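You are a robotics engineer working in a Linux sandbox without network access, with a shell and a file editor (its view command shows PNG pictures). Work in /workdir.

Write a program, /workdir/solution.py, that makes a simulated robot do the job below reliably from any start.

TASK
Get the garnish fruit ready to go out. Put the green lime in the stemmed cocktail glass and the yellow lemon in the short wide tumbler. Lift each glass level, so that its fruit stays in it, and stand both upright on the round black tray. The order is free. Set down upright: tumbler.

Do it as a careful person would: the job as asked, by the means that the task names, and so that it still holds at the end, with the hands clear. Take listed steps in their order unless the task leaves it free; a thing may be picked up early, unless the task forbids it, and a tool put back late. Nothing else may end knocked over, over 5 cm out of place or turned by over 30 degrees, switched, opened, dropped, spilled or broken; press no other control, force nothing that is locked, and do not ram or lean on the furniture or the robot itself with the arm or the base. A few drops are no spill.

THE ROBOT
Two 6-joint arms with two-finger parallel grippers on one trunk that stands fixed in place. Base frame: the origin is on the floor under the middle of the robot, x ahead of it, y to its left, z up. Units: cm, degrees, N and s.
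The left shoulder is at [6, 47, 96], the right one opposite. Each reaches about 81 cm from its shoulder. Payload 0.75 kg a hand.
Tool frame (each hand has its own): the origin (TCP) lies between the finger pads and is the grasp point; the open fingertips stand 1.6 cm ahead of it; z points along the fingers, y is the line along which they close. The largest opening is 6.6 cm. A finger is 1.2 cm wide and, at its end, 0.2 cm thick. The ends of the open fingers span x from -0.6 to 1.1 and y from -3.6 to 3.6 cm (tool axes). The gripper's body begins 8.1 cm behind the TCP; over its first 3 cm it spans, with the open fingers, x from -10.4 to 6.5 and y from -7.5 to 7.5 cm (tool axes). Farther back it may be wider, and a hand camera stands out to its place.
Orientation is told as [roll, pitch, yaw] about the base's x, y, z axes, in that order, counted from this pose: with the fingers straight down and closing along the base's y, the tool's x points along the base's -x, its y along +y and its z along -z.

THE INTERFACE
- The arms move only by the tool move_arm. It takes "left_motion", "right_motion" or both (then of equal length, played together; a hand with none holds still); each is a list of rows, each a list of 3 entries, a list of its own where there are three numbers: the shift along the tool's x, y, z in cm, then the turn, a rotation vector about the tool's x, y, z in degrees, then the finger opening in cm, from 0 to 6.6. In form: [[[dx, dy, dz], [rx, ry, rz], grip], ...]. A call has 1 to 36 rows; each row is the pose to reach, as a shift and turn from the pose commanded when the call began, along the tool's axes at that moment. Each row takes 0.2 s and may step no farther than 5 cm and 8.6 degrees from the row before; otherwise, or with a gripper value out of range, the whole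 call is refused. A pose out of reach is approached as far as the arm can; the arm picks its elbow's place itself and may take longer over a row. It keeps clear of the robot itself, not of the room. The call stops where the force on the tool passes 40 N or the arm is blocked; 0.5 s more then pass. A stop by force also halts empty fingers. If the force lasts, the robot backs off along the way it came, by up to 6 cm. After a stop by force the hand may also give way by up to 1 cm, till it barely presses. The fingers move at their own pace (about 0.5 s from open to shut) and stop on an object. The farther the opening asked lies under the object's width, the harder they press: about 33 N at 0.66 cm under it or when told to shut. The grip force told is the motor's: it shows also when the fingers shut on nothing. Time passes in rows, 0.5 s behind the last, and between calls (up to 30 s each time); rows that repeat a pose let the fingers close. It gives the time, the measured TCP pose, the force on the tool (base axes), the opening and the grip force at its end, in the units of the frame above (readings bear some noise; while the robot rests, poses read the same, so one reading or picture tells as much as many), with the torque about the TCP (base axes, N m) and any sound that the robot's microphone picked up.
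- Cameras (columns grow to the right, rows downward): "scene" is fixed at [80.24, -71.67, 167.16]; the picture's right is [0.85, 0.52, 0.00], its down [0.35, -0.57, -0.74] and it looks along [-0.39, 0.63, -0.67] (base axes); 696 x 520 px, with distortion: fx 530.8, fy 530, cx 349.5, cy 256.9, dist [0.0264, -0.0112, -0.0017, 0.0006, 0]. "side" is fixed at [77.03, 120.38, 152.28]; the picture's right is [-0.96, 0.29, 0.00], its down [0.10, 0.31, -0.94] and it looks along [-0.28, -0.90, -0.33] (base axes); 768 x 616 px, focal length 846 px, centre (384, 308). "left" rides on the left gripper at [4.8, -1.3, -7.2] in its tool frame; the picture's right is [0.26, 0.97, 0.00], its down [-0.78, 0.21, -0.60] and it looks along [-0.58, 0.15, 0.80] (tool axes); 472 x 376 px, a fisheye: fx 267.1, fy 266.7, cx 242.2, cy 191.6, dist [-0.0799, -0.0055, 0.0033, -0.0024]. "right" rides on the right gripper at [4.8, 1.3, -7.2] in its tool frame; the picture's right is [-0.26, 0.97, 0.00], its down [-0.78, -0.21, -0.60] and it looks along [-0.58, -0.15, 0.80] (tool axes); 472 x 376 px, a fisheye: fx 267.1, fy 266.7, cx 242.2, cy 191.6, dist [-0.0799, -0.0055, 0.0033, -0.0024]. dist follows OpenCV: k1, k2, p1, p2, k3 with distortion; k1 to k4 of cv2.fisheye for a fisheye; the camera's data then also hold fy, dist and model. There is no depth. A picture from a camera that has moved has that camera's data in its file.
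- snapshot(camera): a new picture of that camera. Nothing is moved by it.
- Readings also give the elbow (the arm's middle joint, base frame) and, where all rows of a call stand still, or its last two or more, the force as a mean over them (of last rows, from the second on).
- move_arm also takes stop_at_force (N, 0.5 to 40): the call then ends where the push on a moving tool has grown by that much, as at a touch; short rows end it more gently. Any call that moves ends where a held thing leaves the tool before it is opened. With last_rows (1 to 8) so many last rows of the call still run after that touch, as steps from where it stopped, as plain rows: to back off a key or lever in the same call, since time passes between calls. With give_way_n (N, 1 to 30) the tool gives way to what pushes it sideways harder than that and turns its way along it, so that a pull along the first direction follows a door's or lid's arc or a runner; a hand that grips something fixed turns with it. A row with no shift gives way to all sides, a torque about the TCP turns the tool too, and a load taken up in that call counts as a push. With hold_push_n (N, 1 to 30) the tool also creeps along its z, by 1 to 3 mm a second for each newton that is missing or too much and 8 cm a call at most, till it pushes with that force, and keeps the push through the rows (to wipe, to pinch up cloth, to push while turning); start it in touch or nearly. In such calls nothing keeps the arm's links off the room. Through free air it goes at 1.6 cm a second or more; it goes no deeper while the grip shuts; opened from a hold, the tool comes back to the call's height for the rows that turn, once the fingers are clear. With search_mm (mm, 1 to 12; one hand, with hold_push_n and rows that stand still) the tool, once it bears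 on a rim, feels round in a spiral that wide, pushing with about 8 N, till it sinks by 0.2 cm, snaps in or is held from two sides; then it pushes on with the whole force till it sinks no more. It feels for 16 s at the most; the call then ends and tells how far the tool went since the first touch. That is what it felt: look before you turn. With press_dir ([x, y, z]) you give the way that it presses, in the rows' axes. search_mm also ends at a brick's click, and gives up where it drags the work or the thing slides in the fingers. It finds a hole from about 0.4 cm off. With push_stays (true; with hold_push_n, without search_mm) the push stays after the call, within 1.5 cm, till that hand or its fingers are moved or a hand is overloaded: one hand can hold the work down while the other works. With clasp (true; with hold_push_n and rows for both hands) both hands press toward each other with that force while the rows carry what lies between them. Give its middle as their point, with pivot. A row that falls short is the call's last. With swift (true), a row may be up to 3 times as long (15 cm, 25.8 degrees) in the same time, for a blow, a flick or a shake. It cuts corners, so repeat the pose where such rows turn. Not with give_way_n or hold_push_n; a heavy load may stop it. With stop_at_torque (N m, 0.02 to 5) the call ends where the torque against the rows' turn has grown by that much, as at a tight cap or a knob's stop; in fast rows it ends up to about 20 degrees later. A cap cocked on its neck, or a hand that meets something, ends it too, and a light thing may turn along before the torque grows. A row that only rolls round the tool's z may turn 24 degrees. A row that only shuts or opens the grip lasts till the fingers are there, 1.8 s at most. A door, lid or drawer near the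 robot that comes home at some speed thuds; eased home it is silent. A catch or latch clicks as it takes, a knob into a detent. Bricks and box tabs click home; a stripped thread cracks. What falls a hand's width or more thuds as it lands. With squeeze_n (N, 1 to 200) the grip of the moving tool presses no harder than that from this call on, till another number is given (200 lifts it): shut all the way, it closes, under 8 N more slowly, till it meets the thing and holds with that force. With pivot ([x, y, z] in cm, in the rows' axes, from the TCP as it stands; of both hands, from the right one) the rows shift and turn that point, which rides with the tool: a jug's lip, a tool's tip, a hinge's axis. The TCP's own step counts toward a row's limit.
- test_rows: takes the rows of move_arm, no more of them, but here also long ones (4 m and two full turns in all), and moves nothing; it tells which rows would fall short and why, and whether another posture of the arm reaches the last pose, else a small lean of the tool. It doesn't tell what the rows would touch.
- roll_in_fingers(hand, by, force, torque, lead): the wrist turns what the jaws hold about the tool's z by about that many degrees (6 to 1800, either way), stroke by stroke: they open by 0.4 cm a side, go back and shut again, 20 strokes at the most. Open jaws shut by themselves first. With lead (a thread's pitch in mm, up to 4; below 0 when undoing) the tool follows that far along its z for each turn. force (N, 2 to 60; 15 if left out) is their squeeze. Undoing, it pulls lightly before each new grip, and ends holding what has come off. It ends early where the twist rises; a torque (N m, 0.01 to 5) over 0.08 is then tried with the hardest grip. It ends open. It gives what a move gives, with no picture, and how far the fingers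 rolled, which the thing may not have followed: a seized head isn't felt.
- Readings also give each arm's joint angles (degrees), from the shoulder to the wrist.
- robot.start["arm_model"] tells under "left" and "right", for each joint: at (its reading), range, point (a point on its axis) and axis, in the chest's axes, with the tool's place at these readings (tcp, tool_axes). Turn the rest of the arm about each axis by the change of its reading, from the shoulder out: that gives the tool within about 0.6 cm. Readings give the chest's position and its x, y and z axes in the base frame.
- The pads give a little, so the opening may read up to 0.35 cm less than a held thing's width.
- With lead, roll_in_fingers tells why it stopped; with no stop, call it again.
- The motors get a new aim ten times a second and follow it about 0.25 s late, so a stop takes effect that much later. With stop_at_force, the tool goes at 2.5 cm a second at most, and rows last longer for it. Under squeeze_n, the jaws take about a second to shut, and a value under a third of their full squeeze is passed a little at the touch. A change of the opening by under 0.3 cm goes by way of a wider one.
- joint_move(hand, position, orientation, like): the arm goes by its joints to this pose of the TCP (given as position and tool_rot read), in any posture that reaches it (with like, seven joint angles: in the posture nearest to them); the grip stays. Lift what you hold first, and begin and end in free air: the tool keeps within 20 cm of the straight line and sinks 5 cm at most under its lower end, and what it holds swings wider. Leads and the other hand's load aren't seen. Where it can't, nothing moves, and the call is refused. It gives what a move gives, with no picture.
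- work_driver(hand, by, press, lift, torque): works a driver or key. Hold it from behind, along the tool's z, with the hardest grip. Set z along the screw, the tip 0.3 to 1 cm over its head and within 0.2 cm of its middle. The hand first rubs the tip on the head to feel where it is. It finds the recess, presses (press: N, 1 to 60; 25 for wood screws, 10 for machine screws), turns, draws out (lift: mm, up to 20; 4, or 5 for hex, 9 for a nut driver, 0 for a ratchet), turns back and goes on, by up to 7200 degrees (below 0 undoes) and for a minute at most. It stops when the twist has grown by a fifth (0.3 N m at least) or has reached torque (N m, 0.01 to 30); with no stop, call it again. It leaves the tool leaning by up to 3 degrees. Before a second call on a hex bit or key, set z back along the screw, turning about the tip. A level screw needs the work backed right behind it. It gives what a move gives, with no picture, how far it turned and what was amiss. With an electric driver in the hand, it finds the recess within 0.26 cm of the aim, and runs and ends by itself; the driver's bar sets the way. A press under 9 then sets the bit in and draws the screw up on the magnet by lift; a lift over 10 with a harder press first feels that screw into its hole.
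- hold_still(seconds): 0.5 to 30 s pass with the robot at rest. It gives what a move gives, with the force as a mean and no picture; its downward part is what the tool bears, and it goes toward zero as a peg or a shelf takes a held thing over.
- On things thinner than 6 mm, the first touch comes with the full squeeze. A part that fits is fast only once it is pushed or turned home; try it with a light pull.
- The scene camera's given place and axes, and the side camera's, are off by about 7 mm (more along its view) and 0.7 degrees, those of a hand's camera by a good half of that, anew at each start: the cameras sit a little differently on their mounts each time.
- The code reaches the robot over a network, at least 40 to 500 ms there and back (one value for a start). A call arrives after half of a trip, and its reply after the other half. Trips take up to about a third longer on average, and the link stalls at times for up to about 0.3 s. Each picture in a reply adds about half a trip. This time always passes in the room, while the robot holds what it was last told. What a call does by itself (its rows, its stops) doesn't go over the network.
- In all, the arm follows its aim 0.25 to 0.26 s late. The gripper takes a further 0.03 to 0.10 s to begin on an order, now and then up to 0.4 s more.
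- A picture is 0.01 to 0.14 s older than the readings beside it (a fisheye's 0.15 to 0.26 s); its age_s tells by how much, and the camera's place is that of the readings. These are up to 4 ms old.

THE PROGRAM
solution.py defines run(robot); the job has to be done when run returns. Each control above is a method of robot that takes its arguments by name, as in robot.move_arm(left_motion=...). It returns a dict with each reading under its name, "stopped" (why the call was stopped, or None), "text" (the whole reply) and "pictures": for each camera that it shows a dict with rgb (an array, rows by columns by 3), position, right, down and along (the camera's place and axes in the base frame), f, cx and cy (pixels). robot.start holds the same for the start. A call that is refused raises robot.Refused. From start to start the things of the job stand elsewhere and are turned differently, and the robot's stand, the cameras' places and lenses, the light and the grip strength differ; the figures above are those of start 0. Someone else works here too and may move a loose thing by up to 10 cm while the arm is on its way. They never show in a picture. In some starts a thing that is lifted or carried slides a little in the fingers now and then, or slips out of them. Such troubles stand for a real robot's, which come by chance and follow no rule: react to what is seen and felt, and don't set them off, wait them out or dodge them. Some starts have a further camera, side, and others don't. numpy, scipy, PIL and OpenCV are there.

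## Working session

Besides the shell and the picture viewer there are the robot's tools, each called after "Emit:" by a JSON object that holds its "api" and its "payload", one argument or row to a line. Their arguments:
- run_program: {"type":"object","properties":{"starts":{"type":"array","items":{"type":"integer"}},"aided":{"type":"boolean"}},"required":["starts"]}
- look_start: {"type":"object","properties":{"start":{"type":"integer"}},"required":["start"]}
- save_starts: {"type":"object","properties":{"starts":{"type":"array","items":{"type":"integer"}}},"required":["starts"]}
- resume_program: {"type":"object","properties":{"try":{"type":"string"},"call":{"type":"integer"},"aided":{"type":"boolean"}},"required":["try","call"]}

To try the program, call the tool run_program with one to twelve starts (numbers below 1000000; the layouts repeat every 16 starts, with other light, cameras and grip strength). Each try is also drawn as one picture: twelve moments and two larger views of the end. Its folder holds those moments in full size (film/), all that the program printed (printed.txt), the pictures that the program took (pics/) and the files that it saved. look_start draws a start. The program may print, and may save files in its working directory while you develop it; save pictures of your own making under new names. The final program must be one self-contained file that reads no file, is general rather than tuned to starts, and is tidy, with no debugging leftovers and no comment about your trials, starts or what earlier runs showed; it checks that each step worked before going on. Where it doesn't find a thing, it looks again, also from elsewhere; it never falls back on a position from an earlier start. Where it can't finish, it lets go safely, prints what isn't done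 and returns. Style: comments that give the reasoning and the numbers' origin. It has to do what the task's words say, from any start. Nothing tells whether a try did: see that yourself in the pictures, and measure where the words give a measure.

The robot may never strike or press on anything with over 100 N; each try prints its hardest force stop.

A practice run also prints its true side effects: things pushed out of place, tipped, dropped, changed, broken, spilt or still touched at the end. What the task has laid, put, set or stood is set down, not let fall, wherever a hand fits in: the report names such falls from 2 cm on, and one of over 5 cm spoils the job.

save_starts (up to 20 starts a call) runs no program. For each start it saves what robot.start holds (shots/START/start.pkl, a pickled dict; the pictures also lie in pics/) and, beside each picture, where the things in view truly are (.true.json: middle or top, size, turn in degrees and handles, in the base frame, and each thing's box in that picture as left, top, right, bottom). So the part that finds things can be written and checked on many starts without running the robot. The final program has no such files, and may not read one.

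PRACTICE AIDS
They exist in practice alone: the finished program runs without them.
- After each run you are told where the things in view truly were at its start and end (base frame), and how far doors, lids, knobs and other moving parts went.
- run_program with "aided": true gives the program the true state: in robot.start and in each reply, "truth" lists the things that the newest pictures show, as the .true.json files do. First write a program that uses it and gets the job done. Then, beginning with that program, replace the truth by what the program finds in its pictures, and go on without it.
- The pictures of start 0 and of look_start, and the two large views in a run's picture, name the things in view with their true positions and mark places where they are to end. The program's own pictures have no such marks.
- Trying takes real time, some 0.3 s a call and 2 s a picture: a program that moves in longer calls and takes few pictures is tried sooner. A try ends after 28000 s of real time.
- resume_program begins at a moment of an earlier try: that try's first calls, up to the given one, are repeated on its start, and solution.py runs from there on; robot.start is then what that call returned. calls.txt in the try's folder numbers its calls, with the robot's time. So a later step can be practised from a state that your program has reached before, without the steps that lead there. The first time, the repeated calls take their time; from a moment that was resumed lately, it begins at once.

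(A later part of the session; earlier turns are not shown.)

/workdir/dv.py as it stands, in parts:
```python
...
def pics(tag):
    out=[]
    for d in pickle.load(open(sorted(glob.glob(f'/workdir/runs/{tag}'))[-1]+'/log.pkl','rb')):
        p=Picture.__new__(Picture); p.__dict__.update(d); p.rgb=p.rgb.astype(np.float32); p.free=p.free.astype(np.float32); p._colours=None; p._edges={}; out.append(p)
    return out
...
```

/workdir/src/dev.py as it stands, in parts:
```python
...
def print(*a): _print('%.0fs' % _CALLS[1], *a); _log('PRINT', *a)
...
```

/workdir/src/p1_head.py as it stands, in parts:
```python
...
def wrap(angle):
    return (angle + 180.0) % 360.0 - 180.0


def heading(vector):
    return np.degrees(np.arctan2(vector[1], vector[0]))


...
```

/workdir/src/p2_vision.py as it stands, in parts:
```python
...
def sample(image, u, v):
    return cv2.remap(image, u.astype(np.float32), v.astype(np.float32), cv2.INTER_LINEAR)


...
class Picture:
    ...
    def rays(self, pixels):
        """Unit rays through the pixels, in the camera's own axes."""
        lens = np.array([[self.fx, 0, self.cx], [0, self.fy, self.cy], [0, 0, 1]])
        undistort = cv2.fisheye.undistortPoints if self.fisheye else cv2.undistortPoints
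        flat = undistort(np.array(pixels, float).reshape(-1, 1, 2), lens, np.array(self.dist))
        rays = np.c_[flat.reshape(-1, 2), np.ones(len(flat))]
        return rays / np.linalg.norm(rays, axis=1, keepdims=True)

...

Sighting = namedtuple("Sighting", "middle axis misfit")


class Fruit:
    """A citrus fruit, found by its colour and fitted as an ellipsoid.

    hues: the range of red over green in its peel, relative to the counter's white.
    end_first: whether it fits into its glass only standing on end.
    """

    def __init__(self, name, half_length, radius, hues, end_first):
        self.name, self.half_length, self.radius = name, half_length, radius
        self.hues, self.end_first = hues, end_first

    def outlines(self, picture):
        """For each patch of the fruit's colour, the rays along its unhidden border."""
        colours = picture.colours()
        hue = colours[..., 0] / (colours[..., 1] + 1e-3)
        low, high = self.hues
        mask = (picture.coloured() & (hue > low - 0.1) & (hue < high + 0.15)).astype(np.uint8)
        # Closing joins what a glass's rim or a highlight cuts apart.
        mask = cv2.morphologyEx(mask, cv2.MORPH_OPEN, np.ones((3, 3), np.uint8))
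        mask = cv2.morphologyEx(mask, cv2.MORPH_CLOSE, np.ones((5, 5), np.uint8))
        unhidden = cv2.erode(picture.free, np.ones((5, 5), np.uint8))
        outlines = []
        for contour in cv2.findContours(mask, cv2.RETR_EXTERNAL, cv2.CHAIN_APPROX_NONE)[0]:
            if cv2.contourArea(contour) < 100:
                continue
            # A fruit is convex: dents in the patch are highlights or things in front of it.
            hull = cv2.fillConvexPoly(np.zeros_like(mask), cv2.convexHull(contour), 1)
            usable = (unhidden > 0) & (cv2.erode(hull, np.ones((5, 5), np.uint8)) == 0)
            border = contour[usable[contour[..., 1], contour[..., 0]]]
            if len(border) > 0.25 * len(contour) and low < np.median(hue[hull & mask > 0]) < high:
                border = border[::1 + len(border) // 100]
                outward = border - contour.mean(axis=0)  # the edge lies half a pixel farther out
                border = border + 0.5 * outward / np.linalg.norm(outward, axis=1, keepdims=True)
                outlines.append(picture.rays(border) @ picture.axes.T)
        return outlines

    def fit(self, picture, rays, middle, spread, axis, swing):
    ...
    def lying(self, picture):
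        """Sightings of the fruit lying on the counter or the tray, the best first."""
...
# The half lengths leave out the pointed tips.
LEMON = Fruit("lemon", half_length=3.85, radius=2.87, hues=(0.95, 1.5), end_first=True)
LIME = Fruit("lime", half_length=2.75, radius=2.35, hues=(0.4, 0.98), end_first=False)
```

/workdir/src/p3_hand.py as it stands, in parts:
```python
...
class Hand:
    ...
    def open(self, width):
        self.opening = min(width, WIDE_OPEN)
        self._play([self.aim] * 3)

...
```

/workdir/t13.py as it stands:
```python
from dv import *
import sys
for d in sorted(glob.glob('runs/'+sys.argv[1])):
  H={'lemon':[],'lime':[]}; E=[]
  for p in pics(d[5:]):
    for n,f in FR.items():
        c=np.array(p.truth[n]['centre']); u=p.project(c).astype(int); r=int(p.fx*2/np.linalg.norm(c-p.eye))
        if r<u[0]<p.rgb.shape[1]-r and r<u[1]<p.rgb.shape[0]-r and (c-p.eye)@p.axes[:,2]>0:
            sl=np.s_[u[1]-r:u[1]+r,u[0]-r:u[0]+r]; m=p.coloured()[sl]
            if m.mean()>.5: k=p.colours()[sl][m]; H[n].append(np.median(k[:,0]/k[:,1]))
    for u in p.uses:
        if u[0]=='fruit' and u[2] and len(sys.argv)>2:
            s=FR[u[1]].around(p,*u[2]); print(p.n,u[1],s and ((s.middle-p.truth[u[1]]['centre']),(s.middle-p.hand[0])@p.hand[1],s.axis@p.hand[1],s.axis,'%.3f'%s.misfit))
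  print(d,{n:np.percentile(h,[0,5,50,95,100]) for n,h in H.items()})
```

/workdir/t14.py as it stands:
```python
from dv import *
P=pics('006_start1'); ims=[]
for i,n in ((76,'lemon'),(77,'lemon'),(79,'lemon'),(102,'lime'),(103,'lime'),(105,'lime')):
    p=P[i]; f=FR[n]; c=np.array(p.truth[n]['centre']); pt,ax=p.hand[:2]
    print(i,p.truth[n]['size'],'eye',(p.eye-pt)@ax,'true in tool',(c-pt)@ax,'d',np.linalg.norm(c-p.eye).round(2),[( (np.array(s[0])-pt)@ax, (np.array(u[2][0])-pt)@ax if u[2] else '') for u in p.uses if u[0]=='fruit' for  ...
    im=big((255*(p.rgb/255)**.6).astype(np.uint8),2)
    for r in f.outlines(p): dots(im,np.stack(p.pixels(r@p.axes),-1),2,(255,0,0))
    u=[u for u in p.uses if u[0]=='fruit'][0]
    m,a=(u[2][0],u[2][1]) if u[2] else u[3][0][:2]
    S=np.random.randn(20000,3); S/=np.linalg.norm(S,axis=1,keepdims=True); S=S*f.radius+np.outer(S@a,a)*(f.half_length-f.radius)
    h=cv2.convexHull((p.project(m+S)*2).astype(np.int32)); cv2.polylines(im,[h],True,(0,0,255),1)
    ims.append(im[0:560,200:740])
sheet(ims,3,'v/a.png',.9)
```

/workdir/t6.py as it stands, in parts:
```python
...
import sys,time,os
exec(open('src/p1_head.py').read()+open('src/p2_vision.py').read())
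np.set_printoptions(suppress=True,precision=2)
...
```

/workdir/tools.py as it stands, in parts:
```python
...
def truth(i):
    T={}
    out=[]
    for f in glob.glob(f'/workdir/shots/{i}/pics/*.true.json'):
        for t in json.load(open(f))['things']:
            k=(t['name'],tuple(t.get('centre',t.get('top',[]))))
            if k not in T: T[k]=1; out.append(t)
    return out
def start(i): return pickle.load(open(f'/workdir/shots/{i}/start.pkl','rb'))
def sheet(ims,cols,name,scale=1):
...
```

View /workdir/v/a.png

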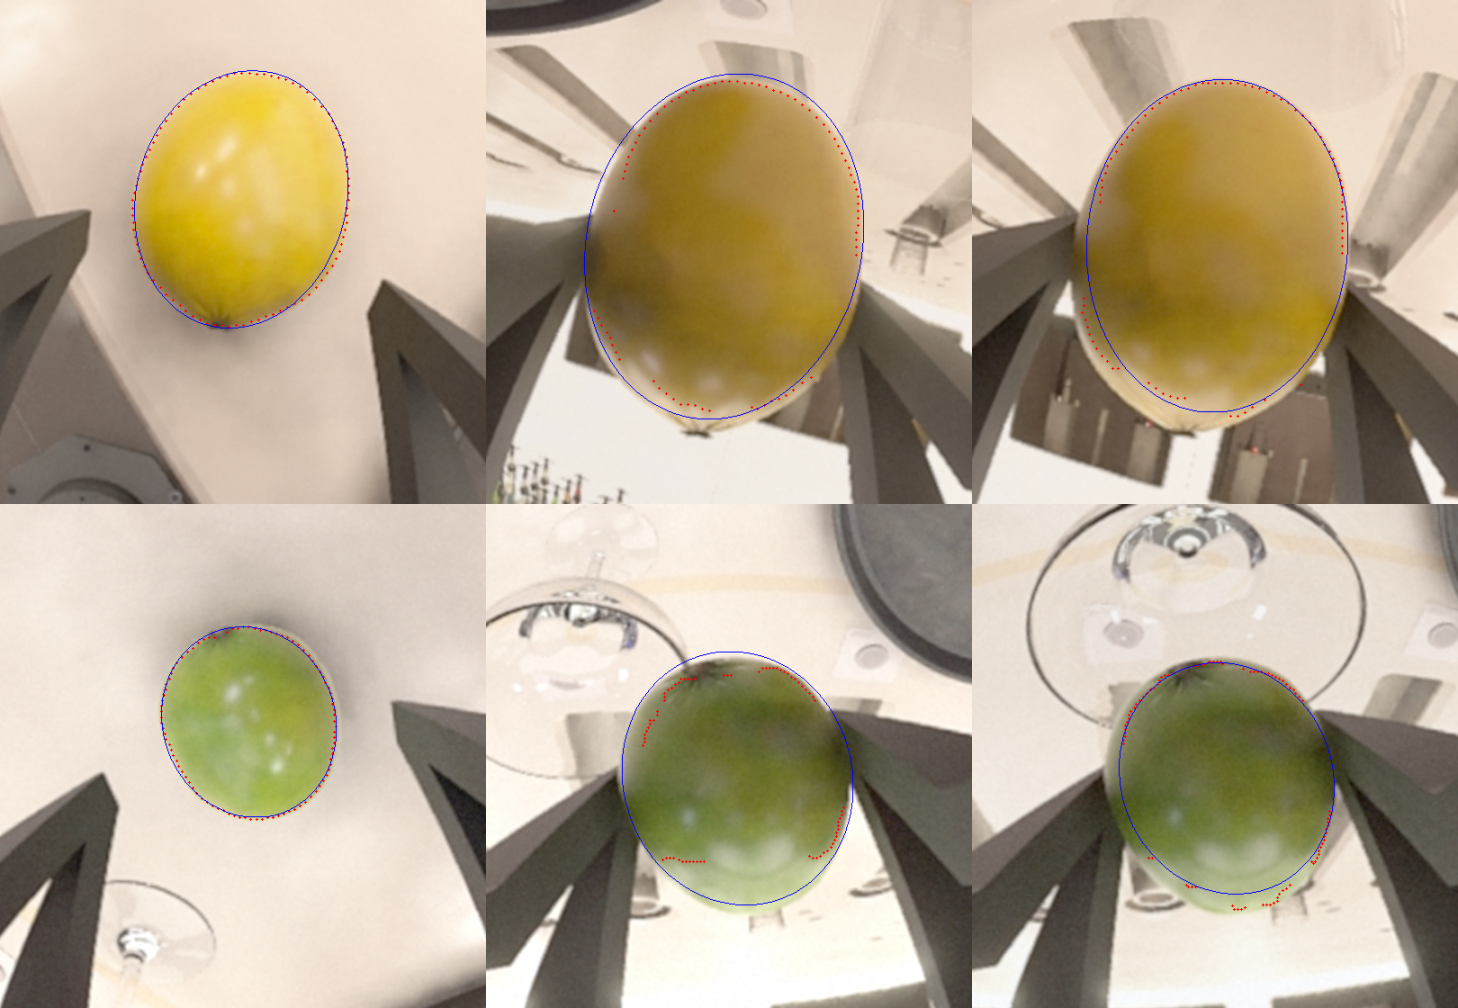

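```bash
cd /workdir && python - <<'E'
s=open('src/p2_vision.py').read()
old=s[s.index("                border = border[::1 + len(border) // 100]"):s.index("        return outlines\n")]
new='''                border = onto_edge(picture, border[::1 + len(border) // 100], contour.mean(axis=0))
                outlines.append(picture.rays(border) @ picture.axes.T)
'''
s=s.replace(old,new)
s=s.replace('''Sighting = namedtuple("Sighting", "middle axis misfit")

''','''Sighting = namedtuple("Sighting", "middle axis misfit")


def onto_edge(picture, border, middle):
    """Move a patch's border out to the true edge: at a grazing view, gloss whitens the peel."""
    scales = np.linspace(0.9, 1.2, 46)
    lines = middle + (border - middle)[:, None] * scales[:, None]
    colours = np.sqrt(sample(picture.colours(), *np.moveaxis(lines, -1, 0)))
    slope = np.linalg.norm(gaussian_filter1d(colours, 1.5, axis=1, order=1), axis=2)
    nearness = np.exp(-0.5 * ((scales - 1.03) / 0.1) ** 2)
    return lines[np.arange(len(lines)), (slope * nearness).argmax(axis=1)]

''')
s=s.replace("hues=(0.95, 1.5)","hues=(0.92, 1.5)")
open('src/p2_vision.py','w').write(s)
E
python t13.py '006*' v; cat > t15.py <<'E'
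from dv import *
import sys
for d in sorted(glob.glob('runs/'+sys.argv[1])):
  for p in pics(d[5:]):
    for u in p.uses:
        if u[0]=='fruit' and not u[2] and (len(sys.argv)>2 or p.n>70):
            print(p.n,'h' if p.fisheye else 'S',u[1],*['%s %.0f %.3f'%(s.middle-p.truth[u[1]]['centre'],wrap(2*(heading(s.axis)-p.truth[u[1]]['yaw']))/2,s.misfit) for s in FR[u[1]].lying(p)])
E
python t15.py '006*'; python t14.py >/dev/null; cat t6.py; python t6.py 2>&1 | tail -18 | cut -c1-200
```

```text
77 lemon (array([0.5 , 0.21, 0.47]), array([0.74, 0.02, 1.44]), array([-0.78,  0.03, -0.63]), array([-0.12,  0.07,  0.99]), '0.021')
79 lemon (array([ 0.48, -0.05,  0.3 ]), array([0.66, 0.04, 1.46]), array([-0.84,  0.02, -0.55]), array([ 0.14, -0.03,  0.99]), '0.021')
103 lime (array([ 0.47, -0.44, -1.2 ]), array([-0.19,  0.03,  1.44]), array([-0.98,  0.19,  0.08]), array([0.77, 0.52, 0.37]), '0.027')
105 lime (array([-0.01, -0.41, -0.51]), array([-0.05,  0.02,  0.65]), array([-1.  ,  0.01,  0.02]), array([0.82, 0.34, 0.46]), '0.018')
runs/006_start1 {'lemon': array([1.01, 1.11, 1.13, 1.31, 1.44]), 'lime': array([0.78, 0.78, 0.82, 0.91, 0.93])}
72 S lemon
73 S lemon [-0.63  1.43 -0.07] -53 0.026
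74 h lemon [ 0.07  0.06 -0.57] 2 0.016
75 h lemon [ 0.08  0.06 -0.09] -4 0.017
76 h lemon [ 0.06 -0.14 -0.03] -3 0.014
95 S lime [-2.6  -0.63  0.13] 3 0.037
99 S lime [-2.59 -0.61  0.11] 4 0.037
100 h lime [-0.33 -0.56 -0.09] 4 0.012
101 h lime [-0.15 -0.61 -0.  ] 2 0.013
102 h lime [-0.06 -0.62  0.02] 2 0.011
111 S lime [ 2.43 -8.68 -9.09] 16 0.079
from tools import *
import sys,time,os
exec(open('src/p1_head.py').read()+open('src/p2_vision.py').read())
np.set_printoptions(suppress=True,precision=2)
for i in sorted(int(x) for x in os.listdir('shots')):
    s=start(i); TT={t['name']:t for t in truth(i)}; T={n:np.array(t['centre']) for n,t in TT.items()}; v=Picture(s['pictures']['scene']); out=[]
    t0=time.time()
    tr=find_tray(v,np.array([50,0,90.]),30); d=tr-T['round tray']; d[2]=0; v.eye=v.eye-d
    out.append('%4.1f %4.1f c%.2f'%(*d[:2],tray_contrast(v,(v.eye-tr+d)[None],v.axes)[0]))
    for g in (COCKTAIL_GLASS,TUMBLER):
        P=grid(np.array([50,0,90.]),62,.5); P=P[(P[:,0,0]>20)&(P[:,0,0]<82)]; S=g.matches(v,P); far=apart(P,T[g.name])>3.5
        c=P.reshape(-1,3)[S.argmax()]
        out.append('%4.1f %4.1f %.2f/%.2f'%(*(c-T[g.name])[:2],S[~far].max(),S[far].max()))
    for f in (LIME,LEMON):
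        S=f.lying(v); u=v.project(T[f.name]).astype(int); col=np.median(v.colours()[u[1]-6:u[1]+7,u[0]-6:u[0]+7].reshape(-1,3),0)
        out.append(('%4.1f %4.1f %4.1f %3.0f '%(*(S[0].middle-T[f.name]),wrap(2*(heading(S[0].axis)-TT[f.name]['yaw']))/2) if S else 'none ')+' '.join('%.3f'%x.misfit for x in S)+' h%.2f b%.2f'%(col[0]/col[1],col[2]/col[1]))
    print('%3d'%i,' | '.join(out),'%.1fs'%(time.time()-t0))
  0  0.1  0.4 c0.42 | -0.2 -0.4 0.70/0.26 |  0.3  0.1 0.43/0.29 |  0.0 -0.2  0.0  10 0.021 h0.81 b0.39 |  0.1 -0.9  0.6 -17 0.029 0.095 h1.10 b0.30 0.6s
  1 -0.5 -1.2 c0.45 | -0.4 -0.3 0.60/0.21 |  0.4  0.0 0.57/0.38 | -0.7 -0.2  0.1   3 0.038 h0.82 b0.44 | -0.2  0.3  0.3   3 0.019 h1.11 b0.37 0.6s
  2  0.7 -0.1 c0.32 | -0.1  0.4 0.66/0.38 |  0.0  0.0 0.36/0.23 |  0.1  0.4  0.0   7 0.024 h0.83 b0.42 |  0.3 -0.6  0.0  -6 0.031 h1.11 b0.31 0.6s
  3  0.6  0.5 c0.49 | -0.6 -0.5 0.65/0.23 |  0.5  0.1 0.30/0.17 | -0.7 -0.2  0.1 -14 0.024 h0.75 b0.47 |  0.4  0.0 -0.2  -3 0.024 0.081 h1.22 b0.17 0.6s
  4 -0.2  1.6 c0.39 | -0.2 -0.2 0.60/0.25 | -0.1 -0.2 0.43/0.14 |  0.1  0.1 -0.2   4 0.033 h0.75 b0.34 |  0.5 -0.3  0.4 -13 0.028 h1.00 b0.38 0.6s
  5 -0.8  1.0 c0.40 |  0.5 -0.6 0.65/0.29 | -0.2  0.4 0.42/0.30 |  0.3 -0.7  0.0   3 0.024 h0.77 b0.34 |  0.1 -0.2  0.4   1 0.047 h1.14 b0.24 0.6s
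  6  1.3  2.3 c0.48 | -0.1 -0.1 0.57/0.36 | -0.2 -0.5 0.55/0.46 | -0.2  0.0 -0.2 -29 0.066 h0.82 b0.40 | -0.4 -0.2  0.4   2 0.026 h1.12 b0.35 0.7s
  7  1.2 -1.7 c0.46 | -0.3  1.0 0.68/0.19 | -0.4 -0.3 0.39/0.29 | -0.1  0.8  0.2  -7 0.029 h0.86 b0.36 |  0.5 -0.4  0.0  10 0.028 h1.15 b0.22 0.6s
  8  0.2 -0.1 c0.35 | -0.1 -0.2 0.65/0.24 |  0.1  0.0 0.42/0.29 | -0.0 -0.3  0.3   1 0.045 h0.80 b0.48 |  0.3  0.3 -0.1  16 0.030 h1.14 b0.19 0.6s
  9  1.3  1.9 c0.37 | -0.5 -1.5 0.70/0.19 |  0.3  0.4 0.42/0.20 | -0.5 -1.3 -0.0 -13 0.017 h0.75 b0.40 |  0.2  0.2  0.3  -3 0.042 h1.13 b0.26 0.7s
 10  0.2  0.9 c0.46 |  0.2 -0.4 0.64/0.25 |  0.0  0.3 0.75/0.22 | -0.2  0.1 -0.1   4 0.026 h0.80 b0.34 | -0.0  0.8  0.3   3 0.021 h1.11 b0.33 0.7s
 11 -1.4 -0.2 c0.42 |  0.2  0.1 0.74/0.28 |  0.0 -0.3 0.68/0.20 |  0.3  0.2  0.4 -18 0.039 h0.75 b0.29 |  0.4 -0.4  0.1   3 0.026 h0.97 b0.33 0.8s
 12  0.5 -2.0 c0.42 |  0.0  0.2 0.69/0.22 | -0.2  0.2 0.37/0.31 |  0.1  0.4  0.2  -2 0.035 h0.77 b0.36 |  0.4 -0.4  0.2   3 0.028 0.075 h1.09 b0.29 0.7s
 13 -0.5  0.4 c0.47 |  0.2  0.2 0.63/0.20 | -0.1  0.3 0.39/0.36 |  0.2  0.1 -0.2  -4 0.023 h0.80 b0.33 |  0.3  0.2 -0.1 -10 0.049 h1.15 b0.20 0.7s
 14 -1.4  0.4 c0.39 |  0.5 -0.3 0.68/0.24 | -10.1 40.7 0.32/0.35 |  0.1 -0.3 -0.0  -3 0.021 h0.76 b0.38 |  0.6 -0.2  0.5 -15 0.032 h1.11 b0.33 0.7s
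 15  0.1 -0.1 c0.40 | -0.2  0.1 0.69/0.35 |  0.2 -0.4 0.43/0.25 | -0.4  0.2 -0.2  -7 0.023 h0.76 b0.36 |  0.5  0.1  0.4   4 0.029 h1.11 b0.30 0.6s
```

```bash
cd /workdir && python - <<'E'
from tools import *
np.set_printoptions(suppress=True,precision=0,linewidth=200)
s=start(1); sheet([s['pictures']['scene']['rgb'],cv2.resize(start(0)['pictures']['side']['rgb'],(648,520))],2,'v/a.png')
for t in truth(1): print(t['name'],t.get('centre',t.get('top')),t.get('size'))
for i in range(16):
    T=truth(i); D={t['name']:np.array(t['centre'][:2]) for t in T}
    print(i,*[D[n] for n in('round tray','tumbler','lemon','cocktail glass','lime')])
E
```

```text
lime [46.0, -32.0, 92.3] [5.9, 4.8, 4.6]
cocktail glass [56.9, -26.2, 97.0] [10.3, 10.0, 14.0]
lemon [37.4, 28.9, 92.8] [8.4, 5.8, 5.7]
tumbler [62.1, 28.0, 94.6] [8.0, 7.8, 9.2]
round tray [48.2, 3.6, 91.2] [35.0, 35.0, 2.4]
sponge [42.0, -61.0, 91.6] None
plastic cup [45.0, 71.0, 94.4] [6.6, 6.6, 8.8]
plastic cup [56.0, 71.0, 94.4] [6.6, 6.6, 8.8]
plastic cup [41.0, 81.0, 94.4] [6.6, 6.6, 8.8]
0 [56.  0.] [67. 25.] [54. 31.] [ 64. -33.] [ 48. -22.]
1 [48.  4.] [62. 28.] [37. 29.] [ 57. -26.] [ 46. -32.]
2 [43. -2.] [59. 30.] [44. 26.] [ 52. -34.] [ 40. -26.]
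3 [46.  0.] [50. 26.] [44. 37.] [ 53. -27.] [ 40. -29.]
4 [ 46. -10.] [53. 17.] [40. 26.] [ 54. -38.] [ 38. -38.]
5 [51.  1.] [66. 35.] [52. 34.] [ 58. -35.] [ 46. -37.]
6 [41. -5.] [41. 20.] [36. 34.] [ 47. -31.] [ 34. -32.]
7 [51.  5.] [58. 37.] [37. 36.] [ 54. -28.] [ 37. -31.]
8 [37.  1.] [49. 32.] [30. 38.] [ 50. -29.] [ 39. -26.]
9 [46.  0.] [57. 27.] [45. 26.] [ 46. -34.] [ 32. -38.]
10 [56.  0.] [62. 27.] [45. 24.] [ 61. -36.] [ 45. -27.]
11 [46.  0.] [48. 33.] [33. 34.] [ 48. -36.] [ 30. -27.]
12 [41.  5.] [51. 31.] [28. 40.] [ 50. -32.] [ 33. -18.]
13 [51.  5.] [60. 37.] [45. 34.] [ 60. -29.] [ 46. -23.]
14 [46. -5.] [52. 21.] [39. 23.] [ 56. -32.] [ 38. -32.]
15 [46.  5.] [53. 39.] [38. 30.] [ 55. -25.] [ 33. -29.]
```

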